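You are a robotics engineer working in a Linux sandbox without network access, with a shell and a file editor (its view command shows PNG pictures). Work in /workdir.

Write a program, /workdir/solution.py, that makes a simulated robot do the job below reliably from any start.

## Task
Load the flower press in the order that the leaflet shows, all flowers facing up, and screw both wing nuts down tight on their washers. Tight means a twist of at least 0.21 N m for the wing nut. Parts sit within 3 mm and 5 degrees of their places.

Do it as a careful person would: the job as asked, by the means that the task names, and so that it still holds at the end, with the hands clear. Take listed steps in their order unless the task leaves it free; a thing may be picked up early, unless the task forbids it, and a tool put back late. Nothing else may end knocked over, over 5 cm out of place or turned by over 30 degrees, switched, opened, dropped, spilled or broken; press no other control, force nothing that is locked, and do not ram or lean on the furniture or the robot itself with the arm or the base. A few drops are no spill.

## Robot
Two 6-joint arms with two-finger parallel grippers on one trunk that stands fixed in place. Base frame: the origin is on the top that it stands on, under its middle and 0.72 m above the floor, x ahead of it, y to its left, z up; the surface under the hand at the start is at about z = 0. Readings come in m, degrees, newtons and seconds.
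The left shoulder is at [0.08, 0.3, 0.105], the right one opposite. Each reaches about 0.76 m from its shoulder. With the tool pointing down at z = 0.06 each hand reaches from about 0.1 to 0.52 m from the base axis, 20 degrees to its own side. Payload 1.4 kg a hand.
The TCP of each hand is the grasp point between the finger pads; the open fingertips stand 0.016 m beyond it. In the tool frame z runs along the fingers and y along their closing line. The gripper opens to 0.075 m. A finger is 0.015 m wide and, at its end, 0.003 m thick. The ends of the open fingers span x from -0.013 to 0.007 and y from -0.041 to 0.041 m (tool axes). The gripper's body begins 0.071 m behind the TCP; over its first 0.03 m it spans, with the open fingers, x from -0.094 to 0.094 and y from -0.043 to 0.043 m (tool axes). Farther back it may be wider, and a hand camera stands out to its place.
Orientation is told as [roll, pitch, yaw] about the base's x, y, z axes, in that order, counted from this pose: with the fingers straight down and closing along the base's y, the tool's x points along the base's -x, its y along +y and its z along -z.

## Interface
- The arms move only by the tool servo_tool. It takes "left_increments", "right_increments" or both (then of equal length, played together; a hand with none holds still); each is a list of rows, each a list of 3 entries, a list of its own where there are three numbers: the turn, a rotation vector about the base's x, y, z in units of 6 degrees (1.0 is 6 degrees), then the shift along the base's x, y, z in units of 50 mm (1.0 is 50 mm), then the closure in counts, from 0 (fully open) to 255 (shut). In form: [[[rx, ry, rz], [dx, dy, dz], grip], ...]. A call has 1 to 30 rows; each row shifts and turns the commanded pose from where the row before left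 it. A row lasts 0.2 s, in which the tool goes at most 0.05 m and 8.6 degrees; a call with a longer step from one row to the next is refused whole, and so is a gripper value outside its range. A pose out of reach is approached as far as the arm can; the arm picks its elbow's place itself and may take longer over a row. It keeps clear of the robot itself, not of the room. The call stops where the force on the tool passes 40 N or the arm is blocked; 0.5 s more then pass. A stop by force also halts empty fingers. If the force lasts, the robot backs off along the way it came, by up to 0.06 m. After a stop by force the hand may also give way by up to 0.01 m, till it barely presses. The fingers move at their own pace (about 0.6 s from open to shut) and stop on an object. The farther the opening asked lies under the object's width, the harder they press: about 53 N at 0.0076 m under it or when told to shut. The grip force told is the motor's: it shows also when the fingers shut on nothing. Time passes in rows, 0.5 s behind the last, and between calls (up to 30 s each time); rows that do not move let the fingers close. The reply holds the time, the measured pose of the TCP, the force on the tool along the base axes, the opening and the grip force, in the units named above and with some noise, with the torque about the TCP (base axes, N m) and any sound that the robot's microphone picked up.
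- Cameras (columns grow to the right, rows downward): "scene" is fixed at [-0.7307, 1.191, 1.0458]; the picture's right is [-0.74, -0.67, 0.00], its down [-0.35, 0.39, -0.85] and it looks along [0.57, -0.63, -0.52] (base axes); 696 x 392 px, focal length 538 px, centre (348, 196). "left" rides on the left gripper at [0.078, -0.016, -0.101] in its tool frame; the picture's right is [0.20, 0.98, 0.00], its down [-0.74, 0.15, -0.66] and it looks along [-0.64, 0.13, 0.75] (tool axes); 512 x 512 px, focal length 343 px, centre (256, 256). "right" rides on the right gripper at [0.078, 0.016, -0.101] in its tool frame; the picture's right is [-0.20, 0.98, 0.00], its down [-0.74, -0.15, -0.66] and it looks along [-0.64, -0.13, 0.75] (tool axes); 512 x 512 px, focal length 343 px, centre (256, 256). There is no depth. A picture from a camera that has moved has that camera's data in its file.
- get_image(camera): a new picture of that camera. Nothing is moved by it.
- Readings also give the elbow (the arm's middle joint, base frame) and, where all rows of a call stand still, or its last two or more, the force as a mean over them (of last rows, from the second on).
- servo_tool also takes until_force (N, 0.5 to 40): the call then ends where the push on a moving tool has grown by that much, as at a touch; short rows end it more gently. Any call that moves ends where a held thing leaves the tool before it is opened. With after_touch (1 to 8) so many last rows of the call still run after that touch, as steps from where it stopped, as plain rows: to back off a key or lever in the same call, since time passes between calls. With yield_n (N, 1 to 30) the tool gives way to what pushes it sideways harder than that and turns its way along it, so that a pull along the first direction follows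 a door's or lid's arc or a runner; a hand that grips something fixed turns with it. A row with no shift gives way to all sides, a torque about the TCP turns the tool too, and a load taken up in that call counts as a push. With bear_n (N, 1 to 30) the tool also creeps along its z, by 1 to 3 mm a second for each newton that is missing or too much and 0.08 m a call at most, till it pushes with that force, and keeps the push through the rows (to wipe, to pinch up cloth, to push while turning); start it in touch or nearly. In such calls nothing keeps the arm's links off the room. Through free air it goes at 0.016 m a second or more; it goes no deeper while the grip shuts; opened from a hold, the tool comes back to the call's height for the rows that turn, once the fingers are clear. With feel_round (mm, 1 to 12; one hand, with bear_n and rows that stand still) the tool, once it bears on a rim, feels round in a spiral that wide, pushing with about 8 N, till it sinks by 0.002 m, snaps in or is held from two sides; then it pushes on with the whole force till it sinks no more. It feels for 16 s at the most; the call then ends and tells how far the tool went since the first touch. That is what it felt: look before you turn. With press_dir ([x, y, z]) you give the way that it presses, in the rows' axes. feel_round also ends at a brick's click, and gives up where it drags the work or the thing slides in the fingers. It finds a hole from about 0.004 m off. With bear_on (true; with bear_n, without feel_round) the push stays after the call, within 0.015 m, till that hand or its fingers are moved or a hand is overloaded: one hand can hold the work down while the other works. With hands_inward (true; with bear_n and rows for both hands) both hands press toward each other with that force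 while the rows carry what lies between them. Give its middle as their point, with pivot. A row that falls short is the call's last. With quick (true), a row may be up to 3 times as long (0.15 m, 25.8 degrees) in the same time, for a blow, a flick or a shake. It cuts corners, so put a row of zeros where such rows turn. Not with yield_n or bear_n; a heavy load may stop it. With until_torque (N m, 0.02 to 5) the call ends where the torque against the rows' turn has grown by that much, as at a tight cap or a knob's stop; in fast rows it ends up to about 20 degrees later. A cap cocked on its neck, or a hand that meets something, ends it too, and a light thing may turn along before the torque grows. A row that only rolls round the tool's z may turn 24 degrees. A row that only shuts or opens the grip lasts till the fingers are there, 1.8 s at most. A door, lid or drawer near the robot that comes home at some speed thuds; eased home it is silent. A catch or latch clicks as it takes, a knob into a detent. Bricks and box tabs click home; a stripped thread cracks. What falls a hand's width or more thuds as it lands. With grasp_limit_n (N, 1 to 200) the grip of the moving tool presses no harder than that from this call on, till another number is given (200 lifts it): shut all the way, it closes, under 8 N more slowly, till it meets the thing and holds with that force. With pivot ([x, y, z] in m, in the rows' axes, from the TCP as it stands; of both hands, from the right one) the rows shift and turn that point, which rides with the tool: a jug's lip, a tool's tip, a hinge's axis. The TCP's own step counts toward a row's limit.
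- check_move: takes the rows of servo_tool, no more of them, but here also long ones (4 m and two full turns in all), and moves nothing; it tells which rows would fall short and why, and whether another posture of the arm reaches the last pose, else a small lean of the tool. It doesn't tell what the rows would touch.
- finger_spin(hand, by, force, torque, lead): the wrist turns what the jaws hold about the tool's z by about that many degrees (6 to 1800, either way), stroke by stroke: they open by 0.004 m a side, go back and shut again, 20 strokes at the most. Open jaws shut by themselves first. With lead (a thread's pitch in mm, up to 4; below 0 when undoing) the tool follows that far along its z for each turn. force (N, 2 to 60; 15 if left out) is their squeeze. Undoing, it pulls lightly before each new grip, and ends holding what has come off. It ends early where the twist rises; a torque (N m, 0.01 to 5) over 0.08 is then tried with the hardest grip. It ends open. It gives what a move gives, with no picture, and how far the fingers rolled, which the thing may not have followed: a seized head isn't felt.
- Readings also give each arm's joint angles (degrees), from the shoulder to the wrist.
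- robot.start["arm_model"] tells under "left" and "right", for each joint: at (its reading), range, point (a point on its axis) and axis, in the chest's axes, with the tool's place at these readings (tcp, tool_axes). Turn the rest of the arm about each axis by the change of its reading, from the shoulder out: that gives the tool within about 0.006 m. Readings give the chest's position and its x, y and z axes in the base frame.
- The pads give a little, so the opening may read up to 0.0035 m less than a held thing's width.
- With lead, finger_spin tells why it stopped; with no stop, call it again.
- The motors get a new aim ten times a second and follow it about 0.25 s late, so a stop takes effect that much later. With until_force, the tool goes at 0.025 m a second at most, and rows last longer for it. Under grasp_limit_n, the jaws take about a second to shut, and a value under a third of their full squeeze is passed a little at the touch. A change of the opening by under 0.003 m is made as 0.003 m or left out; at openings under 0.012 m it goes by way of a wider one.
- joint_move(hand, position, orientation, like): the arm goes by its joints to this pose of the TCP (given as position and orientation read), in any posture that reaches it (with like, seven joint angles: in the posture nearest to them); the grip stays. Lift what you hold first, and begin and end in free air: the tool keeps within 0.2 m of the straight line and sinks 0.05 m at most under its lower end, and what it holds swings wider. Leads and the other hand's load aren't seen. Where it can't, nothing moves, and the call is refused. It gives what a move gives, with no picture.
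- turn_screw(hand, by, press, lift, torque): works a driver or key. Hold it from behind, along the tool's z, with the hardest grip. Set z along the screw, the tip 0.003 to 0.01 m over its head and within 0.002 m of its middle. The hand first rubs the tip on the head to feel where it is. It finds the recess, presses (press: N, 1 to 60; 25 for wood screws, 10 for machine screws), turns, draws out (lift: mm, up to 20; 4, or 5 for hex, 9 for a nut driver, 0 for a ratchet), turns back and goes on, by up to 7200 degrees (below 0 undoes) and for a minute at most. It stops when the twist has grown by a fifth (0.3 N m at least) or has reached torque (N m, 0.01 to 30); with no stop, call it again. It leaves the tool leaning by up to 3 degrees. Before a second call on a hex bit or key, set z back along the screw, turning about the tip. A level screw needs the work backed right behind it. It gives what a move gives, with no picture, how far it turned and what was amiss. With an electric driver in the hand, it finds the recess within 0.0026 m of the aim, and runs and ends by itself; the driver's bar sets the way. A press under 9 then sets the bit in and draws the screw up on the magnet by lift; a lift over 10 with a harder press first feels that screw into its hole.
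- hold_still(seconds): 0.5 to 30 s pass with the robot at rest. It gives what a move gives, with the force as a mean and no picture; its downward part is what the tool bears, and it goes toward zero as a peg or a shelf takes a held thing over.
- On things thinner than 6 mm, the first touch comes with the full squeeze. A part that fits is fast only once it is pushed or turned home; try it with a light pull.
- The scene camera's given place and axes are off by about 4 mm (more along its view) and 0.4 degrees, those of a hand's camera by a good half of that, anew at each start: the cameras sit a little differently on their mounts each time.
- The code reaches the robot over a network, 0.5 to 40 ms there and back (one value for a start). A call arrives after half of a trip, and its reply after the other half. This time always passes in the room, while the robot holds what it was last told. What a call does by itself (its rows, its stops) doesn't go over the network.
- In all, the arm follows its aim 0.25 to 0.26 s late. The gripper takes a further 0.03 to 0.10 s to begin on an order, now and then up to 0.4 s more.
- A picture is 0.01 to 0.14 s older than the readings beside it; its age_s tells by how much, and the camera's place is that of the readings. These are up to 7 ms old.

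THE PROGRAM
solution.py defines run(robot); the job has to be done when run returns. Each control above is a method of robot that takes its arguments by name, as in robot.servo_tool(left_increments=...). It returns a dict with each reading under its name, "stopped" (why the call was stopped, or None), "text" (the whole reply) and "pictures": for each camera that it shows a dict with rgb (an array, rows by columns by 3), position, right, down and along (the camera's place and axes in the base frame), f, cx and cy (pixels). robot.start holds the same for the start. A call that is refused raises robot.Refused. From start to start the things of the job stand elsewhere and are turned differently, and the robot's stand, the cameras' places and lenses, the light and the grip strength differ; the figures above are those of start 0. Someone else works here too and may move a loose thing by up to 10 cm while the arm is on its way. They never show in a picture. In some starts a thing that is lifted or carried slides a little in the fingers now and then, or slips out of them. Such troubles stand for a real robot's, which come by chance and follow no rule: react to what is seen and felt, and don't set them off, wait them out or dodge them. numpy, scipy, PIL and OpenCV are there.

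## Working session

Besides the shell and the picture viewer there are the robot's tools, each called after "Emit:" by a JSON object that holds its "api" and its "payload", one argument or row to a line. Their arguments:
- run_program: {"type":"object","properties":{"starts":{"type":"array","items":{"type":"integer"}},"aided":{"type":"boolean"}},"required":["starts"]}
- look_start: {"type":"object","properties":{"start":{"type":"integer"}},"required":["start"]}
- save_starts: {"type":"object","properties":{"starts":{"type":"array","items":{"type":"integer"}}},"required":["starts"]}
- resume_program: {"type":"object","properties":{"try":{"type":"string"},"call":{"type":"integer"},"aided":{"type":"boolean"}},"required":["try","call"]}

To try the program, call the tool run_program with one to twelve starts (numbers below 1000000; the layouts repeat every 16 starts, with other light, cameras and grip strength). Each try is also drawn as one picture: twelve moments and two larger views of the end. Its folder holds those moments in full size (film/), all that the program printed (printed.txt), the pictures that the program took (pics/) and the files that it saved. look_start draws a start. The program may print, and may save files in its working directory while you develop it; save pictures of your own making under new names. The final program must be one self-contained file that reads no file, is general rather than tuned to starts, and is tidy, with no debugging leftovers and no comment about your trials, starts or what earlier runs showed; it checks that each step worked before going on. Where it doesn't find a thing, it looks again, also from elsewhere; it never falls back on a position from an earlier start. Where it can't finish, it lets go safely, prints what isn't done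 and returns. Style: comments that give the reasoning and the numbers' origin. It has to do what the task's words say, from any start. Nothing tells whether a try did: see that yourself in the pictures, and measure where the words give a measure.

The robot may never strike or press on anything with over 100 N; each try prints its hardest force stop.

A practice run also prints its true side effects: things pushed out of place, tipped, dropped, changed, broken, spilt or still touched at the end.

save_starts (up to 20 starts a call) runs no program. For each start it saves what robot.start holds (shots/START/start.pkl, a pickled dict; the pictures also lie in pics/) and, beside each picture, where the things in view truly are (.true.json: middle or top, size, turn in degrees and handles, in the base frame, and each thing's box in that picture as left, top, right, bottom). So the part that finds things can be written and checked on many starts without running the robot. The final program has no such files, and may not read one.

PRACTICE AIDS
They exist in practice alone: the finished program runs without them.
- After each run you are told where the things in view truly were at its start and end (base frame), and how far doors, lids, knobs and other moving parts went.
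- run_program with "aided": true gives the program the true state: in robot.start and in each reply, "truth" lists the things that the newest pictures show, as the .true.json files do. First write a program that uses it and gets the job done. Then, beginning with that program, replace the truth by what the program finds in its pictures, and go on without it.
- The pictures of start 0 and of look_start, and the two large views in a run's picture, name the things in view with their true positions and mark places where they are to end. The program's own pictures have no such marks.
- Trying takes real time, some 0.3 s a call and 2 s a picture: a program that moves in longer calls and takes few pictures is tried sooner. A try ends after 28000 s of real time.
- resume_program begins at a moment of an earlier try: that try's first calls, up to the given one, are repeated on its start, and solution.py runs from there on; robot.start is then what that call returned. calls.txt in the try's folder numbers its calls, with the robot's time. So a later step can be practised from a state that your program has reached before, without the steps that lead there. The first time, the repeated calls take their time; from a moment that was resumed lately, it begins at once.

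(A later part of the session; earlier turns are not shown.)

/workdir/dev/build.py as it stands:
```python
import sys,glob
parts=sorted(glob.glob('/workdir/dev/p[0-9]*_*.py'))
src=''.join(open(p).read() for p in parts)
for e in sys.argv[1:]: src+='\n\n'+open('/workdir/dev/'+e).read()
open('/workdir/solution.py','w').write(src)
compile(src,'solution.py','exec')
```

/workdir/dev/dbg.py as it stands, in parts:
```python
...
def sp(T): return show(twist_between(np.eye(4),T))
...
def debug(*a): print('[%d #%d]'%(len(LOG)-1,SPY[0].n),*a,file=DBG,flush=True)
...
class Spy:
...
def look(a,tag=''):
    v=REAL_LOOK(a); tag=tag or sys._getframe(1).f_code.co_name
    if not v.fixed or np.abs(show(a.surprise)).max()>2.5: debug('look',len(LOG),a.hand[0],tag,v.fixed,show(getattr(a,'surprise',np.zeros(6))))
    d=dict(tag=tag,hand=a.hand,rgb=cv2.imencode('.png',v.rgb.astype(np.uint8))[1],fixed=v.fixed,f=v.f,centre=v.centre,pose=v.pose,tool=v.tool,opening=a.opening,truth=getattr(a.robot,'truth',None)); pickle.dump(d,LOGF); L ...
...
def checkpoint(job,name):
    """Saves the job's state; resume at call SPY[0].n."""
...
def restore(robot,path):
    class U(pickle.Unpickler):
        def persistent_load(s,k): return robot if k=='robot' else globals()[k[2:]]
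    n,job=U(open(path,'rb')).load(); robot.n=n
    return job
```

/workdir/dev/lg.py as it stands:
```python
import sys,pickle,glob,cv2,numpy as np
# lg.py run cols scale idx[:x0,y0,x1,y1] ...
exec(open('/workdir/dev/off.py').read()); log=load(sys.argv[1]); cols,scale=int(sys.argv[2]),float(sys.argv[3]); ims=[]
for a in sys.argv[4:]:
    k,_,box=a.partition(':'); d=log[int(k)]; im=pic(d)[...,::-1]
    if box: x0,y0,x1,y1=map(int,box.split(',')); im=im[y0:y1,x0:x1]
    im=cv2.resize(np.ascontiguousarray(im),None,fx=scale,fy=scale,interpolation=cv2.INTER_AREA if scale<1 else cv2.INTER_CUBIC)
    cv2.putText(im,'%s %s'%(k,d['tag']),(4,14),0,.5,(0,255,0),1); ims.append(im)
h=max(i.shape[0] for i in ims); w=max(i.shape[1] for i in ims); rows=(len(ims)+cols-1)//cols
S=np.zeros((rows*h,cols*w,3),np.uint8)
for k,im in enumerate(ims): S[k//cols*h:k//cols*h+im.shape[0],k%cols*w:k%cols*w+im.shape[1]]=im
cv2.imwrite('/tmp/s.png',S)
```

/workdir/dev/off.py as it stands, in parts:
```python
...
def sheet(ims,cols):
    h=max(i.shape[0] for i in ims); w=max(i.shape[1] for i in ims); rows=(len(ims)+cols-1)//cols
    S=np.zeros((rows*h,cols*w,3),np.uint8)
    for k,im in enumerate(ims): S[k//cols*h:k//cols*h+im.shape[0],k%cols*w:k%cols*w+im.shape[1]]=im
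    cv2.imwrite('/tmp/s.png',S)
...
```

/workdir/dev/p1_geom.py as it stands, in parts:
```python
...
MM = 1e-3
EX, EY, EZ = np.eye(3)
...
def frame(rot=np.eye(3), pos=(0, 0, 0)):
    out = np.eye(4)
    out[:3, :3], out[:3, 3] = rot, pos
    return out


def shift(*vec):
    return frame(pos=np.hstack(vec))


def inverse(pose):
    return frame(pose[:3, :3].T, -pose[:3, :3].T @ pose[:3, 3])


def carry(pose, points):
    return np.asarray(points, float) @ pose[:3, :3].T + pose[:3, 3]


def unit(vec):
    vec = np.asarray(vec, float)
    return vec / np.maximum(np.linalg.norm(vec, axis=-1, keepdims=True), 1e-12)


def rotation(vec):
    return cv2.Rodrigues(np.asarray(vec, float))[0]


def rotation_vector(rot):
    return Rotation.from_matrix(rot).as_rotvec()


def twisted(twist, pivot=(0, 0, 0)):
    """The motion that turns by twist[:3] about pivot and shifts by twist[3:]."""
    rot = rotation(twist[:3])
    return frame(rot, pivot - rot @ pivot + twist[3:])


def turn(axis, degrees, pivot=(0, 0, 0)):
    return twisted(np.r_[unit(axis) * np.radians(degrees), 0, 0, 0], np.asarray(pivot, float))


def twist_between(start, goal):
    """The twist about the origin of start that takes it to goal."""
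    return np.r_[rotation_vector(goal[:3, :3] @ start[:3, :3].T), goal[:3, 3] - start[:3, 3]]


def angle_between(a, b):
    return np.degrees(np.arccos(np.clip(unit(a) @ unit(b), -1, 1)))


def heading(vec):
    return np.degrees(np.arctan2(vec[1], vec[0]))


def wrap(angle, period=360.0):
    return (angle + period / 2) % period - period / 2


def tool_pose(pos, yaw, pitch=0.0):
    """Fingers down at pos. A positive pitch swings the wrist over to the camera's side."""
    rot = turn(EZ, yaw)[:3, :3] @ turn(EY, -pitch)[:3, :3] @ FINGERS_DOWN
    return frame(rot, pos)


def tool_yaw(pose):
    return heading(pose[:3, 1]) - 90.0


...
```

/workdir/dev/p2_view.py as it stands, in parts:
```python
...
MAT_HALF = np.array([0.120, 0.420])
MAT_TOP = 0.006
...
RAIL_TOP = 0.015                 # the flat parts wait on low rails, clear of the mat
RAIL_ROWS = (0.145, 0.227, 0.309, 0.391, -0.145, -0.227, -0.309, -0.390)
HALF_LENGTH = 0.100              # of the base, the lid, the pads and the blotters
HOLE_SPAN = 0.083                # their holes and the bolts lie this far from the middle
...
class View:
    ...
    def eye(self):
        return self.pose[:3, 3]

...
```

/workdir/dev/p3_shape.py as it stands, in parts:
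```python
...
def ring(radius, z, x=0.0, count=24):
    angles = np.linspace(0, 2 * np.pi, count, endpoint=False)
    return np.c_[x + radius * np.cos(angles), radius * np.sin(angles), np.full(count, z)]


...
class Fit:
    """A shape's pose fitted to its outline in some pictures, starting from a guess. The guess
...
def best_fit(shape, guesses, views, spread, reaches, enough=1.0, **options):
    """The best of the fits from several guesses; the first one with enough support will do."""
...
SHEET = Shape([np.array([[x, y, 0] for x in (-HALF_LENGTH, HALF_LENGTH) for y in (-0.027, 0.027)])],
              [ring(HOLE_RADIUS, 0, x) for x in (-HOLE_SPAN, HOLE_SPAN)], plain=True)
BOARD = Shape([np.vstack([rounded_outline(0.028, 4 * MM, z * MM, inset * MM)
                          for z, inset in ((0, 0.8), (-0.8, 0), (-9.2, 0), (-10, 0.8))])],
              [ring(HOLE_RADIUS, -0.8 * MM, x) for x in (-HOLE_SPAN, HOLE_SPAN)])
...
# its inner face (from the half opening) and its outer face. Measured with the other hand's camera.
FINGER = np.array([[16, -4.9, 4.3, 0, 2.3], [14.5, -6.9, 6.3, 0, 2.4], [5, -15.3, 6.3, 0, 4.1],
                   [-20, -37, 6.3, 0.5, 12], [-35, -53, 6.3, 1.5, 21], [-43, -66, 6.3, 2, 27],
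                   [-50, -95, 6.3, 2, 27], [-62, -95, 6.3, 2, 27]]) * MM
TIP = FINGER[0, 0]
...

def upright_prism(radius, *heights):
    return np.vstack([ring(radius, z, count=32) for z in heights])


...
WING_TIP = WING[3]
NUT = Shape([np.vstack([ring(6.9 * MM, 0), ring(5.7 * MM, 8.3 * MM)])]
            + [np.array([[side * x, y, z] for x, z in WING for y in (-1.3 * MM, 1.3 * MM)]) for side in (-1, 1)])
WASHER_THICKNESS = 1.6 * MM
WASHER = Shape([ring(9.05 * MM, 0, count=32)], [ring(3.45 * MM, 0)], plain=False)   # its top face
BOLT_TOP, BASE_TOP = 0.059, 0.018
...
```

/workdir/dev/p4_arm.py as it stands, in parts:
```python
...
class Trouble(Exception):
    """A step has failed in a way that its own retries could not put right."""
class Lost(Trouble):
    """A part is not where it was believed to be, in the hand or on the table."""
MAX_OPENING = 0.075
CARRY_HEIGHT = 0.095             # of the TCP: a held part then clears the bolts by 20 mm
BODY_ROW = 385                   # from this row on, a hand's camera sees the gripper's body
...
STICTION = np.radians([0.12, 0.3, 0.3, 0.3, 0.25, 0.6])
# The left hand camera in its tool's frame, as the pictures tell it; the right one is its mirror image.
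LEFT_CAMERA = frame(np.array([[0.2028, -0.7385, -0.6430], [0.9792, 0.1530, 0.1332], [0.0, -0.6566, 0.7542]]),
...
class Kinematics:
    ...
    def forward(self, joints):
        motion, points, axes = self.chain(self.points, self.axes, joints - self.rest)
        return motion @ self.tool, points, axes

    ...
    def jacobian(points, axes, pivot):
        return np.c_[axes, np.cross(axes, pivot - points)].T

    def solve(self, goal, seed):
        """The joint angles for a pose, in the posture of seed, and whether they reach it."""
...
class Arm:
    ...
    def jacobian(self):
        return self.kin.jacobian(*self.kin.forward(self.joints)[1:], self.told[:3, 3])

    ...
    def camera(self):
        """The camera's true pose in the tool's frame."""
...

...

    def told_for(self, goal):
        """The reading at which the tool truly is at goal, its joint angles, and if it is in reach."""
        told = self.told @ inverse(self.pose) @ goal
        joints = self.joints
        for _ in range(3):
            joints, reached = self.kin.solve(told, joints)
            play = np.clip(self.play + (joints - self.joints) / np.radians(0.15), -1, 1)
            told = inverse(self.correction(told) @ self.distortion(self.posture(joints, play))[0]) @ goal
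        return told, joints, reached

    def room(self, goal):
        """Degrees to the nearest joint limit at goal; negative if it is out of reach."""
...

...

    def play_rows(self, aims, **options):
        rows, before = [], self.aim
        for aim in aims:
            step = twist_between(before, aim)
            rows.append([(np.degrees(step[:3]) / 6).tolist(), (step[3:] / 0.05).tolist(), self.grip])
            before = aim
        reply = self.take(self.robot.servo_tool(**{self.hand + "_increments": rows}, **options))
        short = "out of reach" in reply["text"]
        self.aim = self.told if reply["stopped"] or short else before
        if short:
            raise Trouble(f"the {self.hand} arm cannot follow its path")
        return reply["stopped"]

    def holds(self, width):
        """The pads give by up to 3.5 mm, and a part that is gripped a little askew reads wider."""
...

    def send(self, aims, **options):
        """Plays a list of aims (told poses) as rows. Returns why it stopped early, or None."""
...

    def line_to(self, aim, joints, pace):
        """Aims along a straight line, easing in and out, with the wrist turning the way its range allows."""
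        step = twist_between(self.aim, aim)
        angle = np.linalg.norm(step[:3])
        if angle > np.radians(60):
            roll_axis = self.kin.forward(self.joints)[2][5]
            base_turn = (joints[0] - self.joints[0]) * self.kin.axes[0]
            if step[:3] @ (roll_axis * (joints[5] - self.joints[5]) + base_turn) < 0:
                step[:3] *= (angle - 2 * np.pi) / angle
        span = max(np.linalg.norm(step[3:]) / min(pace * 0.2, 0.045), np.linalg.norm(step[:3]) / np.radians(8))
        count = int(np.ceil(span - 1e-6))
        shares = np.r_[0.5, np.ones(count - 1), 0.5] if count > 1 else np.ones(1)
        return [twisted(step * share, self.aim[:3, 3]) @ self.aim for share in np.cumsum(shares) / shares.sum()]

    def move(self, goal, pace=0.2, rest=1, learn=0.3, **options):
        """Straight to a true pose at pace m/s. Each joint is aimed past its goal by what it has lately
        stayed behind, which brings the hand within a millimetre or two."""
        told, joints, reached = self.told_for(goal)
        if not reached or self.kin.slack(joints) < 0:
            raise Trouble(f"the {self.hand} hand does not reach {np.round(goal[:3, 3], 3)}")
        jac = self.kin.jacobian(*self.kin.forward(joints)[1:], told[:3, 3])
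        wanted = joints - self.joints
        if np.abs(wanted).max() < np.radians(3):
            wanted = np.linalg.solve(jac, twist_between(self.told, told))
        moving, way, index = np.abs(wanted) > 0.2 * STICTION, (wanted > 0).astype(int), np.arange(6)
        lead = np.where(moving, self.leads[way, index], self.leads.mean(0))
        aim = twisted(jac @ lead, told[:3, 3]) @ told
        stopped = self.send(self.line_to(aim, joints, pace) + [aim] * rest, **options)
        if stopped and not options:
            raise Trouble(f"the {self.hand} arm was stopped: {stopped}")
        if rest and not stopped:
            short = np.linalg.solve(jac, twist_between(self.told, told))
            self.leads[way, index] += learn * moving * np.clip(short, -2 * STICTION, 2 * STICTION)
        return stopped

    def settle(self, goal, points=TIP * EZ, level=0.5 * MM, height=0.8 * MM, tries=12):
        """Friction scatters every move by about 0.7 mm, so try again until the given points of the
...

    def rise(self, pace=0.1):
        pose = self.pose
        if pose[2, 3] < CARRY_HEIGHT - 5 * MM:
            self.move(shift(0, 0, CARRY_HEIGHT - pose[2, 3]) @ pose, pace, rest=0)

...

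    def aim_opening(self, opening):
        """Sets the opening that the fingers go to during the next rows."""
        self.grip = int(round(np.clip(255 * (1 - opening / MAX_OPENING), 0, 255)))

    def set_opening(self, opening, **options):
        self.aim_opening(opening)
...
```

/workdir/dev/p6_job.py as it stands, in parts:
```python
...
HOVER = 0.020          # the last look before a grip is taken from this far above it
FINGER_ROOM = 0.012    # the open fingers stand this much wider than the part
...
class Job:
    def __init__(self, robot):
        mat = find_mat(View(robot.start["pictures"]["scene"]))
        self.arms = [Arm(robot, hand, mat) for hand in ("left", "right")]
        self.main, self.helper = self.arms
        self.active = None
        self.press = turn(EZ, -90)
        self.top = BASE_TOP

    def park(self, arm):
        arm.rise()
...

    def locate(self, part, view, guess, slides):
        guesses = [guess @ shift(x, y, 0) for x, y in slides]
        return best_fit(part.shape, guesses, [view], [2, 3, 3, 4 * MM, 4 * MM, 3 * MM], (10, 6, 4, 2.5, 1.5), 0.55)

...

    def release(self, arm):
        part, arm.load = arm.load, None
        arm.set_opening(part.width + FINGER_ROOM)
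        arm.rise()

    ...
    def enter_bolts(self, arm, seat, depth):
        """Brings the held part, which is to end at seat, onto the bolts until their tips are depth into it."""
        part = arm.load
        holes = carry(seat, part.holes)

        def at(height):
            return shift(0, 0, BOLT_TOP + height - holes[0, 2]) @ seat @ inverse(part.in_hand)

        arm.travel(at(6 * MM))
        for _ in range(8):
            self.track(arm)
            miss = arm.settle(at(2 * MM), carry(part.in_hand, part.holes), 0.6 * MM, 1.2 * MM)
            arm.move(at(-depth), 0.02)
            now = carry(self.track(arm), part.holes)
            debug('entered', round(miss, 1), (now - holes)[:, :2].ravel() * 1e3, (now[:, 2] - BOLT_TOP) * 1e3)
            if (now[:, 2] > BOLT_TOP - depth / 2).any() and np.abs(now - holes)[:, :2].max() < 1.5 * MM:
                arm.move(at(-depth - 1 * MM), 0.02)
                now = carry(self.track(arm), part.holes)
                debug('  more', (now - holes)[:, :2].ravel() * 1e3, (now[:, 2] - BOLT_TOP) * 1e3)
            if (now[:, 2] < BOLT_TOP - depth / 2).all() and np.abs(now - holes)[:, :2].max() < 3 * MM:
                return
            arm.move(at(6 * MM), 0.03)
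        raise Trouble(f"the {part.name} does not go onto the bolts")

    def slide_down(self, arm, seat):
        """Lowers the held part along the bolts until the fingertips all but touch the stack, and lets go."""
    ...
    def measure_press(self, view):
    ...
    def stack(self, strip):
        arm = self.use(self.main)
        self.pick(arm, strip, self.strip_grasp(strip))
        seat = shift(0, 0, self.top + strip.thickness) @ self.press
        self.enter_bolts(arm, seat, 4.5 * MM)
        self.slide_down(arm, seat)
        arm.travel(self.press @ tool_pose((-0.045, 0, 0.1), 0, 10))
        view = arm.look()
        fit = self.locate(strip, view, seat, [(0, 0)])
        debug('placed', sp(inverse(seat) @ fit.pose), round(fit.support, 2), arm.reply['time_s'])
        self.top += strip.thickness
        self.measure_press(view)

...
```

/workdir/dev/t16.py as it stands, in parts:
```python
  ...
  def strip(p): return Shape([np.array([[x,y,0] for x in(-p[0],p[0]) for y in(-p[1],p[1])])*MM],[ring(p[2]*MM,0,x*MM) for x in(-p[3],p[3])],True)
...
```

```bash
cd /workdir/dev; python3 - <<'E'
s=open('p3_shape.py').read()
s=s.replace("FINGER = np.array([[16, -4.9, 4.3, 0, 2.3], [14.5,","FINGER = np.array([[16, -4.9, 4.3, 0, 2.3], [14.5,")
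s=s.replace('''def upright_prism(radius, *heights):
    return np.vstack([ring(radius, z, count=32) for z in heights])
''','''def hand_points(*openings):
    """Points all over the fingers, at each of these openings, and on the gripper's body and camera."""
    depths = np.r_[FINGER[:, 0], np.arange(0.012, -0.06, -0.004)]
    sections = np.array([np.interp(-depths, -FINGER[:, 0], FINGER[:, k]) for k in range(5)]).T
    fingers = [[x, side * (opening / 2 + y), z] for z, back, front, *faces in sections
               for x in np.linspace(back, front, 2 + int((front - back) / 0.008))
               for y in faces for side in (-1, 1) for opening in openings]
    body = [[x, y, z] for z, front in ((-0.071, 0.094), (-0.104, 0.110))
            for x in np.linspace(-0.094, front, 20) for y in np.linspace(-0.043, 0.043, 9)]
    return np.array(fingers + body)


def block(x, y, half_x, half_y, top):
    return np.array([[x + sx * half_x, y + sy * half_y, top] for sx in (-1, 1) for sy in (-1, 1)])


class Relief:
    """A map of the heights of some convex things, each widened by 3 mm, for planning where the hand fits."""
    CELL, SIZE = 2 * MM, 700

    def __init__(self, things):
        self.heights = np.zeros((self.SIZE, self.SIZE), np.float32)
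        for points in sorted(things, key=lambda points: points[:, 2].max()):
            cv2.fillConvexPoly(self.heights, cv2.convexHull(self.cells(points)), float(points[:, 2].max()))
        self.widened = cv2.dilate(self.heights, np.ones((3, 3), np.uint8))

    def cells(self, points):
        return np.clip(np.round(points[..., :2] / self.CELL) + self.SIZE // 2, 0, self.SIZE - 1).astype(np.int32)

    def under(self, points):
        cells = self.cells(points)
        return self.heights[cells[..., 1], cells[..., 0]]

    def clearance(self, points):
        cells = self.cells(points)
        return (points[:, 2] - self.widened[cells[:, 1], cells[:, 0]]).min()
''')
open('p3_shape.py','w').write(s)

s=open('p4_arm.py').read()
s=s.replace('''            self.leads[way, index] += learn * moving * np.clip(short, -2 * STICTION, 2 * STICTION)
''','''            self.leads[way, index] += learn * moving * np.clip(short, -2 * STICTION, 2 * STICTION)
            self.leads = np.clip(self.leads, -MOST_LEAD, MOST_LEAD)
''')
s=s.replace('''# The left hand camera in its''','''MOST_LEAD = np.radians([0.7, 0.7, 0.8, 1.0, 1.0, 1.4])
# The left hand camera in its''')
i=s.index('    def rise('); j=s.index('    def aim_opening')
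s=s[:i]+'''    def follow(self, goals, **options):
        """Through a chain of true poses, one to a row, with the leads of move."""
        aims, before = [], self.joints
        for goal in goals:
            told, joints, _ = self.told_for(goal, before)
            going_up = np.clip(0.5 + (joints - before) / STICTION, 0, 1)
            lead = self.leads[0] + going_up * (self.leads[1] - self.leads[0])
            jac = self.kin.jacobian(*self.kin.forward(joints)[1:], told[:3, 3])
            aims.append(twisted(jac @ lead, told[:3, 3]) @ told)
            before = joints
        return self.send(aims, **options)

    @staticmethod
    def over(pose):
        """The pose at carrying height over a pose, with the hand about upright."""
        pitch = np.degrees(np.arctan2(pose[2, 0], -pose[2, 2]))
        return tool_pose([*pose[:2, 3], max(CARRY_HEIGHT, pose[2, 3])], tool_yaw(pose), np.clip(pitch, 0, 20))

    def way_up(self, pose):
        """The poses by which the hand leaves a pose: straight up first if it has to right itself."""
        over = self.over(pose)
        leaning = np.linalg.norm(twist_between(pose, over)[:3]) > np.radians(8)
        return [shift(0, 0, 0.02) @ pose] * bool(leaning) + [over]

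    def rise(self):
        if np.linalg.norm(twist_between(self.pose, self.over(self.pose)) * [0.1, 0.1, 0.1, 1, 1, 1]) > 8 * MM:
            for pose in self.way_up(self.pose):
                self.move(pose, 0.1, rest=0)

    def travel(self, goal):
        """Up, across and down to goal."""
        if np.linalg.norm(twist_between(self.pose, goal) * [0.05, 0.05, 0.05, 1, 1, 0]) > 12 * MM:
            self.rise()
            if goal[2, 3] < CARRY_HEIGHT - 5 * MM:
                self.move(self.over(goal), rest=0)
        self.move(goal, 0.1 if goal[2, 3] < CARRY_HEIGHT - 5 * MM else 0.2)

    def reaches(self, goal):
        """Whether the arm gets down to goal clear of its joints' ends and of the robot's own body."""
        way = self.way_up(goal)[::-1] + [goal]
        if min(self.room(pose) for pose in way) < JOINT_MARGIN:
            return False
        aims = [self.aim] + [self.told_for(pose)[0] for pose in [self.over(self.pose)] + way]
        rows = [self.row(*pair) for pair in zip(aims, aims[1:])]
        return "fall short" not in self.robot.check_move(**{self.hand + "_increments": rows})["text"]

'''+s[j:]
s=s.replace('''    def play_rows(self, aims, **options):
        rows, before = [], self.aim
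        for aim in aims:
            step = twist_between(before, aim)
            rows.append([(np.degrees(step[:3]) / 6).tolist(), (step[3:] / 0.05).tolist(), self.grip])
            before = aim
        reply''','''    def row(self, before, aim):
        step = twist_between(before, aim)
        return [(np.degrees(step[:3]) / 6).tolist(), (step[3:] / 0.05).tolist(), self.grip]

    def play_rows(self, aims, **options):
        rows = [self.row(*pair) for pair in zip([self.aim] + aims, aims)]
        reply''').replace('''self.aim = self.told if reply["stopped"] or short else before''','''self.aim = self.told if reply["stopped"] or short else aims[-1]''')
s=s.replace('''    def told_for(self, goal):''','''    def told_for(self, goal, seed=None):''').replace('''        joints = self.joints
        for _ in range(3):
            joints, reached = self.kin.solve(told, joints)
            play = np.clip(self.play + (joints - self.joints) / np.radians(0.15), -1, 1)''','''        joints = seed = self.joints if seed is None else seed
        for _ in range(3):
            joints, reached = self.kin.solve(told, joints)
            play = np.clip(self.play + (joints - seed) / np.radians(0.15), -1, 1)''')
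s=s.replace('''CARRY_HEIGHT = 0.095 ''','''JOINT_MARGIN = 3.0               # degrees
CARRY_HEIGHT = 0.095 ''')
open('p4_arm.py','w').write(s)
E
cat > p5_parts.py <<'E'


# ---------------------------------------------------------------------------
# The parts
# ---------------------------------------------------------------------------

HARDEST = 200          # as a grip limit, this lifts the limit


class Part:
    """A loose part. pose is where it was last seen; in_hand is its pose in the tool's frame."""
    # How far off a pose may be when it is looked at again (degrees, metres), for the fits.
    spread = (2, 3, 3, 4 * MM, 4 * MM, 3 * MM)
    reaches = (10, 6, 4, 2.5, 1.5)

    def __init__(self, name, shape, width, squeeze, holes):
        self.name, self.shape = name, shape
        self.width, self.squeeze = width, squeeze   # between the fingers, and their force in N
        self.holes = np.array(holes, float)         # where the bolts enter it
        self.pose = self.in_hand = None

    def corners(self, pose=None):
        return carry(self.pose if pose is None else pose, np.vstack(self.shape.pieces))

    def refit(self, views, guess=None):
        """The best fit within a centimetre or so of a guess."""
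        guess = self.pose if guess is None else guess
        guesses = [shift(x * MM, y * MM, 0) @ guess for x in (0, -6, 6) for y in (0, -6, 6)]
        return best_fit(self.shape, guesses, views, self.spread, self.reaches, 0.55)


class Strip(Part):
    """A pad, a blotter or the lid. It is held by its long edges, so nothing touches the flowers."""

    def __init__(self, name):
        # The gentlest grips that keep them from turning in the fingers; far too little to buckle a sheet.
        shape, width, self.thickness, squeeze = {"pad": (SHEET, 0.054, 0.004, 8), "lid": (BOARD, 0.056, 0.010, 25)
                                                 }.get(name, (SHEET, 0.054, 0.002, 5))
        super().__init__(name, shape, width, squeeze, [[x, 0, -self.thickness] for x in (-HOLE_SPAN, HOLE_SPAN)])


class Washer(Part):
    spread = (1, 1, 0, 3 * MM, 3 * MM, 0.2 * MM)   # it lies flat, at a height that is known
    reaches = (6, 4, 2.5, 1.5)
    thickness = WASHER_THICKNESS

    def __init__(self):
        super().__init__("washer", WASHER, 0.018, HARDEST, [[0, 0, -WASHER_THICKNESS]])


class Nut(Part):
    """It is held by the tips of its wings."""
    spread = (4, 4, 6, 3 * MM, 3 * MM, 3 * MM)
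    reaches = (6, 4, 4, 2.5, 1.5)

    def __init__(self):
        super().__init__("wing nut", NUT, 2 * WING_TIP[0], HARDEST, [[0, 0, 0]])

    @property
    def tilt(self):
        return angle_between(self.pose[:3, 2], EZ)
E
python3 - <<'E'
s=open('/workdir/dev/p6_job.py').read()
i=s.index('    def locate('); j=s.index('    def release(')
s=s[:i]+'''    def relief(self, without=None):
        """What stands on the table, as far as it is known."""
        things = [block(0, 0, *MAT_HALF, MAT_TOP), block(MAT_HALF[0] + 0.3, 0, 0.3, 0.7, 1.0)]
        things += [block(x, y, 0.003, 0.023, RAIL_TOP) for x in (-0.055, 0.055) for y in RAIL_ROWS]
        things += [carry(self.press, points) for points in (
            block(0, 0, 0.106, 0.034, BASE_TOP), block(0, 0, HALF_LENGTH, 0.028, self.top),
            block(-HOLE_SPAN, 0, 0.004, 0.004, BOLT_TOP), block(HOLE_SPAN, 0, 0.004, 0.004, BOLT_TOP))]
        things += [part.corners() for part in self.parts if part is not without and part.pose is not None]
        return Relief(things + self.pedestals)

    def track(self, arm, view=None):
        """Measures afresh how the part lies in the hand. Returns its true pose."""
        part, view = arm.load, view or arm.look()
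        guess = view.tool @ part.in_hand
        fit = Fit(part.shape, guess, [view], [0.3] * 3 + [0.2 * MM] * 3, (2.5, 1.5))
        # What slips mostly turns about the line between the fingertips.
        pivot, line = carry(view.tool, (TIP - 4 * MM) * EZ), view.tool[:3, 1]
        guesses = [shift(0, 0, z * MM) @ turn(line, tilt, pivot) @ guess @ shift(x * MM, 0, 0)
                   for tilt in (0, -4, 4, -9, 9, -15, 15) for x, z in ((0, 0), (0, -3), (-5, 0), (5, 0))]
        loose = best_fit(part.shape, guesses, [view], [3, 4, 3] + [3 * MM] * 3, (8, 6, 4, 2.5, 1.5), 0.52)
        debug('track', sp(loose.pose), 'slip', sp(inverse(guess) @ loose.pose), round(loose.support, 2), round(fit.support, 2), view.fixed)
        if loose.support > fit.support + 0.05:
            fit = loose
        if fit.support < 0.33:
            raise Trouble(f"the {part.name} does not show in the {arm.hand} hand")
        part.in_hand = inverse(view.tool) @ fit.pose
        return fit.pose

    def pick(self, arm, part, grasp):
        """Grips a part and lifts it. grasp gives the tool's pose for a pose of the part."""
        arm.aim_opening(part.width + FINGER_ROOM)
        for _ in range(3):
            goal = grasp(part.pose)
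            arm.travel(shift(0, 0, HOVER) @ goal)
            fit = part.refit([arm.look()])
            debug('hover', part.name, sp(fit.pose), round(fit.support, 2))
            if fit.support < 0.4:
                raise Lost(f"the {part.name} is no longer where it was")
            part.pose = fit.pose
            if np.linalg.norm(grasp(part.pose)[:3, 3] - goal[:3, 3]) < 6 * MM:
                break
        goal = grasp(part.pose)
        arm.move(goal, 0.05)
        arm.settle(goal, level=1.2 * MM, height=0.7 * MM, tries=4)
        arm.set_opening(0, grasp_limit_n=part.squeeze)
        debug('closed', sp(inverse(goal) @ arm.pose), arm.opening, arm.squeeze)
        if not arm.holds(part.width):
            raise Lost(f"the {arm.hand} hand has missed the {part.name}")
        # While it still rests on something, its height is known, and so its place in the hand shows best.
        view = arm.look()
        fit = Fit(part.shape, part.pose, [view], [0.5, 0.5, part.spread[2], 2 * MM, 2 * MM, 0.3 * MM], part.reaches)
        debug('gripped', sp(inverse(part.pose) @ fit.pose), round(fit.support, 2), sp(inverse(view.tool) @ fit.pose))
        arm.load, part.in_hand = part, inverse(view.tool) @ fit.pose
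        arm.rise()

'''+s[j:]
s=s.replace('''        self.top = BASE_TOP
''','''        self.top = BASE_TOP
        self.parts, self.pedestals = [], []
''')
s=s.replace('''        arm.travel(at(6 * MM))
        for _ in range(8):
            self.track(arm)
''','''        def at(height):
            return shift(0, 0, BOLT_TOP + height - holes[0, 2]) @ seat @ inverse(part.in_hand)

        arm.travel(at(6 * MM))
        for _ in range(8):
            self.track(arm)
''') if 0 else s
s=s.replace("fit = self.locate(strip, view, seat, [(0, 0)])","fit = Fit(strip.shape, seat, [view], [0.5, 0.5, 1, MM, MM, MM], (4, 2.5, 1.5))")
open('/workdir/dev/p6_job.py','w').write(s)
E
cat > e9.py <<'E'
def press_view(job,L):
    L.travel(job.press@tool_pose((-.045,0,.1),0,10)); v=L.look(); job.measure_press(v); return v
def nut_grasp(job,pose,closing,pitch,relief):
    down=unit(closing[2]*closing-EZ)
    tool=frame(np.c_[np.cross(closing,down),closing,down],carry(pose,WING_TIP[1]*EZ))@turn(EY,-pitch)@shift(-.075*MM*pitch,0,3*MM-TIP)
    return tool
def run(robot):
    robot=Spy(robot); job=restore(robot,'/workdir/runs/017_start8/ck_lid.pkl'); L,R=job.arms; job.parts=[]; job.pedestals=[]; job.top=.0496
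    for k,y in enumerate((-.025,-.075)):
        w=Washer(); w.pose=shift(-.085,y,.0175)@turn(EZ,-90)
        job.pick(L,w,lambda pose: tool_pose(pose[:3,3]+[0,0,TIP-3.2*MM],-90))
        seat=shift(0,0,job.top+WASHER_THICKNESS)@job.press@shift((2*k-1)*HOLE_SPAN,0,0)
        job.enter_bolts(L,seat,3.5*MM); job.slide_down(L,seat)
        L.aim_opening(.06); v=press_view(job,L); f=Fit(WASHER,seat,[v],[1,1,0,2*MM,2*MM,1*MM]); debug('washer',sp(inverse(seat)@f.pose),f.support)
    checkpoint(job,'washers')
    nut=Nut(); nut.pose=L.to_mat@np.eye(4); nut.pose=shift(.117-.275,-.044-.05,.005)@turn(EZ,38)@turn(EX,117)@shift(0,0,-.0085)
    relief=job.relief(); pts=hand_points(nut.width,nut.width+FINGER_ROOM)
    best=None
    for sign in(1,-1):
        for lean in (40,35,30,25,20,15,10,0):
            closing=sign*nut.pose[:3,0]; wings=nut.pose[:3,2]
            s=np.sign(np.cross(closing,-EZ)@wings)   # +1: camera on the wings' side
            g=nut_grasp(job,nut.pose,closing,s*lean,relief); c=relief.clearance(carry(g,pts)); g=shift(0,0,.3*MM-c)@g
            ok=abs(c)<2*MM and L.reaches(g); debug(sign,s*lean,round(tool_yaw(g)),round(c*1e3,1),round(L.room(g)),ok)
            if ok:
                score=lean+(45 if s>0 else 60)
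                if best is None or score>best[0]: best=(score,sign,s*lean)
                break
    _,sign,pitch=best
    def grasp(pose):
        g=nut_grasp(job,pose,sign*pose[:3,0],pitch,relief); floor=nut.corners(pose)[:,2].min()
        return shift(0,0,floor+.3*MM-carry(g,pts)[:,2].min())@g
    job.pick(L,nut,grasp); job.track(L)
    found=None
    for r in (5,10,15,20,25,30,35,40):
        opts=[]
        for psi in range(-180,180,15):
            N=shift(0,0,job.top+6.9*MM*np.sin(np.radians(r))+.5*MM)@turn(EZ,psi)@turn(EX,r); g=N@inverse(nut.in_hand)
            c=min(relief.clearance(carry(g,pts[-360:]))-6*MM,relief.clearance(carry(g,pts[:-360]))-2*MM)
            if c>0: opts.append((L.room(g),psi,g,N))
        opts.sort(key=lambda o:-o[0]); debug(r,[(round(o[0]),o[1],round(tool_yaw(o[2]))) for o in opts])
        for o in opts[:3]:
            if o[0]>8 and L.reaches(o[2]): found=o; break
        if found: break
    _,psi,g,N=found
    L.travel(shift(0,0,.008)@g); job.track(L); g=N@inverse(nut.in_hand); L.move(g,.03); L.settle(g,level=2*MM,height=.7*MM,tries=3); job.track(L)
    L.load=None; L.set_opening(nut.width+FINGER_ROOM); L.look(); L.rise(); v=press_view(job,L)
    nut.pose=shift(0,0,job.top)@turn(EZ,psi)
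    f=best_fit(NUT,[shift(x,y,0)@nut.pose@turn(EZ,a) for x in(0,-.005,.005) for y in(0,-.005,.005) for a in(0,-20,20)],[v],Nut.spread,Nut.reaches); debug('upright?',sp(f.pose),f.support); nut.pose=f.pose
    job.nut=nut; checkpoint(job,'nut')
E
python3 build.py dbg.py e9.py
```

```text
(no output)
```

Emit:
{"api": "resume_program", "payload": {
  "try": "017_start8",
  "call": 280,
  "aided": true
}}

```text
start 8: the program crashed; ended at 388 s after 62 calls; force stops 0; side effects: fp nut0 is still touched; picture: runs/019_start8/film.png
truly, at the start (base frame, m): corrugated card pad middle [0.275, 0.195, 0.017], turned 0.0 degrees; flower blotter middle [0.275, -0.177, 0.016], turned 0.0 degrees; corrugated card pad middle [0.275, 0.277, 0.017], turned 0.0 degrees; flower blotter middle [0.275, -0.259, 0.016], turned 0.0 degrees; corrugated card pad middle [0.275, 0.359, 0.017], turned 0.0 degrees; flower blotter middle [0.275, -0.095, 0.016], turned 0.0 degrees; corrugated card pad middle [0.275, 0.441, 0.017], turned 0.0 degrees; flower press lid middle [0.275, -0.34, 0.02], turned 0.0 degrees; flower press base middle [0.275, 0.05, 0.033], turned -90.0 degrees; project board middle [0.275, 0.05, 0.008], turned -90.0 degrees; leaflet middle [0.513, 0.103, 0.273], turned -90.0 degrees; filled resin mould middle [0.7, 0.33, 0.146], turned 90.0 degrees; yellow t-shirt middle [0.14, 0.64, 0.032], its own corners (two of the hem, then the upper outer ends) [[0.144, 0.561, 0.001], [0.141, 0.633, 0.001], [0.244, 0.679, 0.001], [0.065, 0.579, 0.001]], the middle of its top edge [0.165, 0.734, 0.002], 21% lying open; round gift tag middle [0.715, -0.332, 0.154], turned 90.0 degrees; dish of teal paint middle [0.71, 0.44, 0.148], turned 90.0 degrees
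truly, at the end (base frame, m): corrugated card pad middle [0.276, 0.049, 0.02], turned -90.0 degrees; flower blotter middle [0.276, 0.049, 0.023], turned -90.0 degrees; corrugated card pad middle [0.275, 0.051, 0.026], turned -90.0 degrees; flower blotter middle [0.275, 0.05, 0.029], turned -90.0 degrees; corrugated card pad middle [0.275, 0.051, 0.032], turned -90.0 degrees; flower blotter middle [0.275, 0.05, 0.034], turned -90.0 degrees; corrugated card pad middle [0.275, 0.05, 0.037], turned -91.0 degrees; flower press lid middle [0.275, 0.05, 0.044], turned -91.0 degrees; washer middle [0.274, -0.032, 0.05], turned -90.0 degrees; wing nut middle [0.27, 0.045, 0.086], turned 76.0 degrees; flower press base middle [0.275, 0.05, 0.033], turned -90.0 degrees; project board middle [0.275, 0.05, 0.008], turned -90.0 degrees; leaflet middle [0.513, 0.103, 0.273], turned -90.0 degrees; leaflet middle [0.037, -0.403, -0.187], turned -90.0 degrees
Traceback (most recent call last):
  File "solution.py", line 1242, in run
    L.travel(shift(0,0,.008)@g); job.track(L); g=N@inverse(nut.in_hand); L.move(g,.03); L.settle(g,level=2*MM,height=.7*MM,tries=3); job.track(L)
    ~~~~~~~~^^^^^^^^^^^^^^^^^^^
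  File "solution.py", line 890, in travel
    self.move(goal, 0.1 if goal[2, 3] < CARRY_HEIGHT - 5 * MM else 0.2)
    ~~~~~~~~~^^^^^^^^^^^^^^^^^^^^^^^^^^^^^^^^^^^^^^^^^^^^^^^^^^^^^^^^^^
  File "solution.py", line 836, in move
    stopped = self.send(self.line_to(aim, joints, pace) + [aim] * rest, **options)
  File "solution.py", line 798, in send
    stopped = self.play_rows(aims[first:first + 30], **options)
  File "solution.py", line 788, in play_rows
    raise Trouble(f"the {self.hand} arm cannot follow its path")
<run_path>.Trouble: the left arm cannot follow its path
```

```bash
cd /workdir/dev; cat ../runs/019_start8/debug.txt | cut -c1-260; tail -4 ../runs/019_start8/replies.txt | cut -c1-700
```

```text
[0 #285] hover washer [  0.12   0.22 -90.   -85.1  -24.91  17.49] 0.72
[0 #287] closed [ 0.06 -0.15 -0.15 -0.49  0.28  0.74] 0.0166 53.8
[1 #288] gripped [-0.01  0.1  -0.   -0.16 -0.45 -0.02] 0.7 [  -0.02 -179.42    0.05    1.08    0.11   12.75]
[2 #292] track [  0.36   0.42 -90.61   0.67  84.76  67.14] slip [ 0.21  0.41 -0.08 -0.6  -0.14  0.92] 0.63 0.62 True
[3 #296] track [  0.56  -0.12 -89.89   0.44  83.64  58.92] slip [ 0.29  0.47  0.1  -0.69 -0.3   1.02] 0.65 0.61 True
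[3 #296] entered 0.3 [ 0.67 -0.07] [-2.68]
[4 #301] press [ -0.    -0.   -90.23  -0.23  -0.04   0.  ] 0.63
[4 #301] washer [ 0.02  0.17 -0.   -0.56 -0.29 -0.41] 0.5961640210081015
[5 #306] hover washer [  0.15   0.23 -90.   -85.18 -75.15  17.48] 0.68
[5 #309] closed [-0.01 -0.09 -0.04 -0.26 -0.35 -0.1 ] 0.0166 54.3
[6 #310] gripped [ 0.02  0.05 -0.   -0.09 -0.4  -0.01] 0.71 [   0.11 -179.5     0.08    0.46    0.02   13.36]
[7 #314] track [  1.19   0.42 -90.03  -0.13 -79.8   67.82] slip [ 0.44  0.56 -0.   -0.67 -0.17  0.94] 0.73 0.71 True
[8 #318] track [  0.89   0.06 -90.58  -1.67 -83.78  61.97] slip [ 0.36  1.25  0.03 -0.51 -0.11  0.8 ] 0.72 0.71 True
[8 #318] entered 0.8 [-0.99 -1.29] [0.59]
[9 #320] track [  1.84   0.45 -90.3   -0.56 -81.82  58.2 ] slip [ 0.61  1.51 -0.   -0.53 -0.16  0.78] 0.62 0.62 True
[9 #320]   more [0.15 0.68] [-3.18]
[10 #325] press [ -0.    -0.   -90.22  -0.29   0.03   0.  ] 0.63
[10 #325] washer [-0.01 -0.19  0.   -0.86 -0.16 -0.27] 0.7141397136287594
[10 #325] checkpoint washers 325
[10 #325] 1 -40.0 -52 -22.3 -90 False
[10 #325] 1 -35.0 -52 -12.8 -22 False
[10 #325] 1 -30.0 -52 -3.3 -9 False
[10 #325] 1 -25.0 -52 -0.5 -1 False
[10 #325] 1 -20.0 -52 -0.4 6 False
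[10 #326] 1 -15.0 -52 -0.3 13 True
[10 #326] -1 40.0 -232 0.3 -49 False
[10 #326] -1 35.0 -232 0.1 -47 False
[10 #326] -1 30.0 -232 -0.1 -45 False
[10 #326] -1 25.0 -232 -0.2 -43 False
[10 #326] -1 20.0 -232 -0.2 -41 False
[10 #326] -1 15.0 -232 -0.2 -39 False
[10 #326] -1 10.0 -232 -0.0 -37 False
[10 #326] -1 0.0 -232 0.5 -34 False
[11 #331] hover wing nut [ 111.21   37.75   23.98 -163.51  -87.67    9.51] 0.61
[11 #333] closed [ 0.08  0.49 -0.06  1.47  0.13  1.35] 0.0314 54.2
[12 #334] gripped [ 0.02  0.03 -0.86  0.72 -2.67 -0.13] 0.54 [-61.04 -61.48  73.33   8.84   0.07  13.18]
[13 #337] track [  82.75   28.28   29.45 -163.64  -88.34   82.91] slip [-0.64 -0.41  0.58 -0.09  1.1  -0.99] 0.75 0.7 True
[13 #337] 5 []
[13 #337] 10 []
[13 #337] 15 []
[13 #337] 20 []
[13 #337] 25 []
[13 #337] 30 []
[13 #337] 35 [(28, 75, -15), (24, 90, 0), (21, 105, 15), (0, 120, 30)]
#341 servo_tool {'left_increments': ([-1.09, 0.46, 39.01, 157.6, 100.57, -1.33], 6, 255)}
   stopped=None time_s: 386.6 | left_position: [0.2761, 0.0382, 0.1009] | left_orientation: [-1.1, -4.7, -21.0] | left_force: [-5.0, 5.0, -1.8] | left_wrist_torque: [0.07, -0.03, -0.09] | left_gripper_width: 0.0314 | left_finger_force: 54.0 | left_joint angles: [47.7, 19.1, 0.0, 87.1, 69.1, 91.1, 26.6] | left joints allow a turn about the tool's z of: [150.0, -90.0]
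#342 servo_tool {'left_increments': ([63.04, 226.43, -18.83, -8.12, 0.92, -2.13], 30, 255)}
   stopped=None time_s: 387.9 | left_position: [0.276, 0.0332, 0.0959] | left_orientation: [-3.3, 12.5, -21.3] | left_force: [-7.3, 5.7, -2.9] | left_wrist_torque: [-0.11, -0.17, 0.08] | left_gripper_width: 0.0314 | left_finger_force: 54.0 | left_joint angles: [44.4, 34.8, 0.0, 69.1, 86.4, 82.1, 22.7] | left hand out of reach, approached as far as the arm can: row 4 (row 4: joint 4 at its end (1 is at the shoulder); short by 0.001 m and 8.0 degrees) | left joints allow a turn about the tool's z of: [140.0, -90.0]
```

```bash
cd /workdir/dev; python3 - <<'E'
s=open('p4_arm.py').read()
i=s.index('    def line_to('); j=s.index('    def move(')
s=s[:i]+'''    def line_to(self, aim, joints, pace):
        """Aims along a straight line, easing in and out, with the wrist turning the way its range allows."""
        start, by_joints = self.aim, np.degrees((joints - self.joints)[[0, 5]] @ self.kin.axes[[0, 5], 2])
        yaw = by_joints + wrap(tool_yaw(aim) - tool_yaw(start) - by_joints)
        lean = rotation_vector((turn(EZ, yaw) @ start)[:3, :3].T @ aim[:3, :3])
        way = aim[:3, 3] - start[:3, 3]
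        span = max(np.linalg.norm(way) / min(pace * 0.2, 0.045), (abs(yaw) + np.degrees(np.linalg.norm(lean))) / 8)
        count = int(np.ceil(span - 1e-6))
        shares = np.r_[0.5, np.ones(count - 1), 0.5] if count > 1 else np.ones(1)
        return [shift(way * share) @ turn(EZ, yaw * share, start[:3, 3]) @ start @ frame(rotation(lean * share))
                for share in np.cumsum(shares) / shares.sum()]

'''+s[j:]
open('p4_arm.py','w').write(s)
s=open('e9.py').read()
i=s.index("    robot=Spy(robot); job=restore"); j=s.index("    nut=Nut()")
s=s[:i]+"    robot=Spy(robot); job=restore(robot,'/workdir/runs/019_start8/ck_washers.pkl'); L,R=job.arms\n"+s[j:]
open('e10.py','w').write(s)
E
python3 build.py dbg.py e10.py; tail -3 ../runs/019_start8/calls.txt
```

```text
340 384.8 s servo_tool
341 386.6 s servo_tool
342 387.9 s servo_tool
```

Emit:
{"api": "resume_program", "payload": {
  "try": "019_start8",
  "call": 325,
  "aided": true
}}

```text
start 8: the program ran to its end; ended at 403 s after 29 calls; force stops 0; side effects: none; picture: runs/020_start8/film.png
truly, at the start (base frame, m): corrugated card pad middle [0.275, 0.195, 0.017], turned 0.0 degrees; flower blotter middle [0.275, -0.177, 0.016], turned 0.0 degrees; corrugated card pad middle [0.275, 0.277, 0.017], turned 0.0 degrees; flower blotter middle [0.275, -0.259, 0.016], turned 0.0 degrees; corrugated card pad middle [0.275, 0.359, 0.017], turned 0.0 degrees; flower blotter middle [0.275, -0.095, 0.016], turned 0.0 degrees; corrugated card pad middle [0.275, 0.441, 0.017], turned 0.0 degrees; flower press lid middle [0.275, -0.34, 0.02], turned 0.0 degrees; flower press base middle [0.275, 0.05, 0.033], turned -90.0 degrees; project board middle [0.275, 0.05, 0.008], turned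 -90.0 degrees; leaflet middle [0.513, 0.103, 0.273], turned -90.0 degrees; filled resin mould middle [0.7, 0.33, 0.146], turned 90.0 degrees; yellow t-shirt middle [0.14, 0.64, 0.032], its own corners (two of the hem, then the upper outer ends) [[0.144, 0.561, 0.001], [0.141, 0.633, 0.001], [0.244, 0.679, 0.001], [0.065, 0.579, 0.001]], the middle of its top edge [0.165, 0.734, 0.002], 21% lying open; round gift tag middle [0.715, -0.332, 0.154], turned 90.0 degrees; dish of teal paint middle [0.71, 0.44, 0.148], turned 90.0 degrees
truly, at the end (base frame, m): corrugated card pad middle [0.275, 0.051, 0.026], turned -90.0 degrees; corrugated card pad middle [0.275, 0.051, 0.032], turned -90.0 degrees; flower blotter middle [0.275, 0.05, 0.034], turned -90.0 degrees; corrugated card pad middle [0.275, 0.05, 0.037], turned -91.0 degrees; flower press lid middle [0.275, 0.05, 0.044], turned -91.0 degrees; washer middle [0.275, 0.134, 0.05], turned -90.0 degrees; washer middle [0.274, -0.032, 0.05], turned -90.0 degrees; wing nut middle [0.271, 0.051, 0.058], turned 73.0 degrees; flower press base middle [0.275, 0.05, 0.033], turned -90.0 degrees; project board middle [0.275, 0.05, 0.008], turned -90.0 degrees; leaflet middle [0.513, 0.103, 0.273], turned -90.0 degrees; leaflet middle [0.037, -0.403, -0.187], turned -90.0 degrees
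```

```bash
cd /workdir/dev; tail -8 ../runs/020_start8/debug.txt | cut -c1-260; python3 lg.py 020 4 1.7 0:150,100,370,300 1:150,100,370,300 2:150,100,370,300 3:150,100,370,300 4:150,100,370,300 5:150,100,370,300 6:150,30,370,230
```

```text
[2 #345] look 3 l track False [ 0.43  0.33  0.03 -1.35 -0.42  1.4 ]
[3 #345] track [33.81 26.95 71.66 -0.2  -0.21 64.89] slip [-0.44 -0.47  0.02  0.13 -0.52  0.34] 0.8 0.79 False
[3 #348] look 4 l track False [ 0.43  0.33  0.03 -1.35 -0.42  1.4 ]
[4 #348] track [34.2  25.   71.86  0.59  1.52 54.55] slip [-0.69 -0.51  0.22  0.12 -0.26  0.14] 0.71 0.7 False
[4 #350] look 5 l run False [ 0.43  0.33  0.03 -1.35 -0.42  1.4 ]
[6 #354] press [ -0.    -0.   -90.22  -0.21   0.17   0.  ] 0.61
[6 #354] upright? [ 1.42  0.5  73.23 -4.22  3.75 51.18] 0.7564922424943068
[6 #354] checkpoint nut 354
```

View /tmp/s.png

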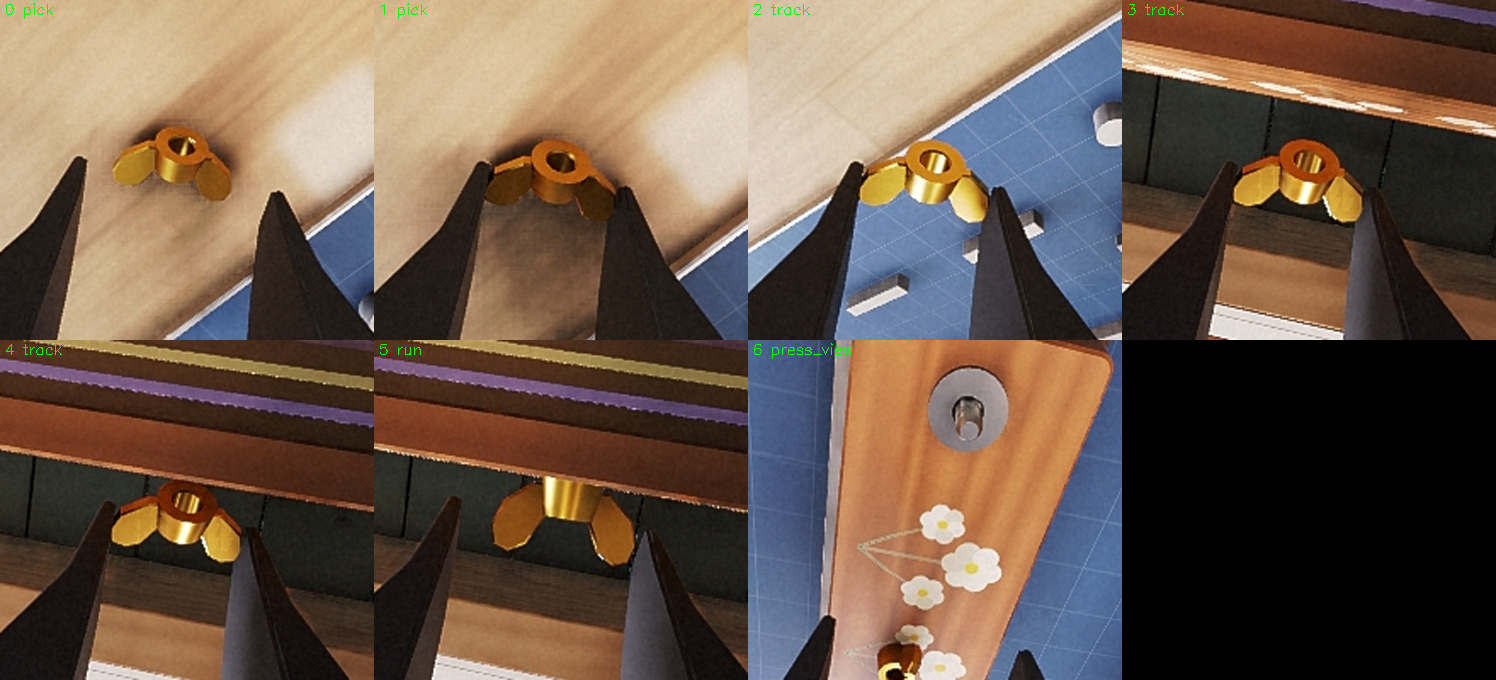

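```bash
cd /workdir/dev; cat > e11.py <<'E'
def run(robot):
    robot=Spy(robot); job=restore(robot,'/workdir/runs/020_start8/ck_nut.pkl'); L,R=job.arms; nut=job.nut
    nut.pose=shift(-.0042,.001,job.top)@turn(EZ,73); nut.spread=(1,1,6,3*MM,3*MM,.3*MM)
    def grasp(pose):
        yaw=heading(pose[:3,0])-90; yaw=wrap(yaw+52,180)-52
        return tool_pose(pose[:3,3]+[0,0,5*MM+TIP],yaw)
    job.pick(L,nut,grasp)
    bolt=carry(job.press,[-HOLE_SPAN,0,0]); Y0=45
    def at(h):
        own=heading((tool_pose((0,0,0),Y0)@nut.in_hand)[:3,0])
        return shift(bolt[0],bolt[1],BOLT_TOP+h)@turn(EZ,own)@inverse(nut.in_hand)
    L.travel(at(.012)); v=L.look(); job.track(L,v); job.measure_press(v); bolt=carry(job.press,[-HOLE_SPAN,0,0])
    def state(tag):
        L.send([L.aim]*3); p=job.track(L); debug(tag,'nut',(p[:3,3]-bolt-BOLT_TOP*EZ)*1e3,round(angle_between(p[:3,2],EZ),1),L.reply['left_mean force'],L.reply['left_wrist_torque'],[(t['centre'],t['yaw'],t.get('tilt')) for t in things(robot,'nut')])
    m=L.settle(at(.0015),carry(nut.in_hand,nut.holes),.5*MM,1*MM); state('settled %.1f'%m)
    for h in(-1,-2.5,-4):
        L.move(at(h*MM),.02,learn=0); state('down %g'%h)
    checkpoint(job,'ontip')
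    for k in range(4):
        T=L.pose; dz=-2*MM if k<2 else 0
        for part in range(2 if k==0 else 1):
            angs=np.linspace(0,180,24)[1:]
            if k==0: angs=angs[:12] if part==0 else angs[12:]
            L.follow([shift(0,0,dz-a/360*MM)@turn(EZ,-a,bolt)@T for a in angs]); state('stroke %d'%k)
        L.move(L.pose,learn=0); N=L.pose@nut.in_hand
        L.load=None; L.set_opening(nut.width+FINGER_ROOM); v=L.look()
        f=Fit(NUT,N,[v],(3,3,5,1*MM,1*MM,2*MM),nut.reaches); debug('free',(f.pose[:3,3]-bolt-BOLT_TOP*EZ)*1e3,round(angle_between(f.pose[:3,2],EZ),1),heading(f.pose[:3,0]),f.support,[(t['centre'],t['yaw'],t.get('tilt')) for t in things(robot,'nut')])
        nut.pose=f.pose; yaw=wrap(heading(f.pose[:3,0])-90-Y0,180)+Y0
        g=tool_pose([bolt[0],bolt[1],f.pose[2,3]+5*MM+TIP],yaw); L.move(g); L.settle(g,level=.8*MM,tries=3)
        L.set_opening(0,grasp_limit_n=20); debug('regrip',L.opening,L.squeeze); L.load=nut; nut.in_hand=inverse(L.pose)@nut.pose
    checkpoint(job,'started')
E
python3 build.py dbg.py e11.py
```

```text
(no output)
```

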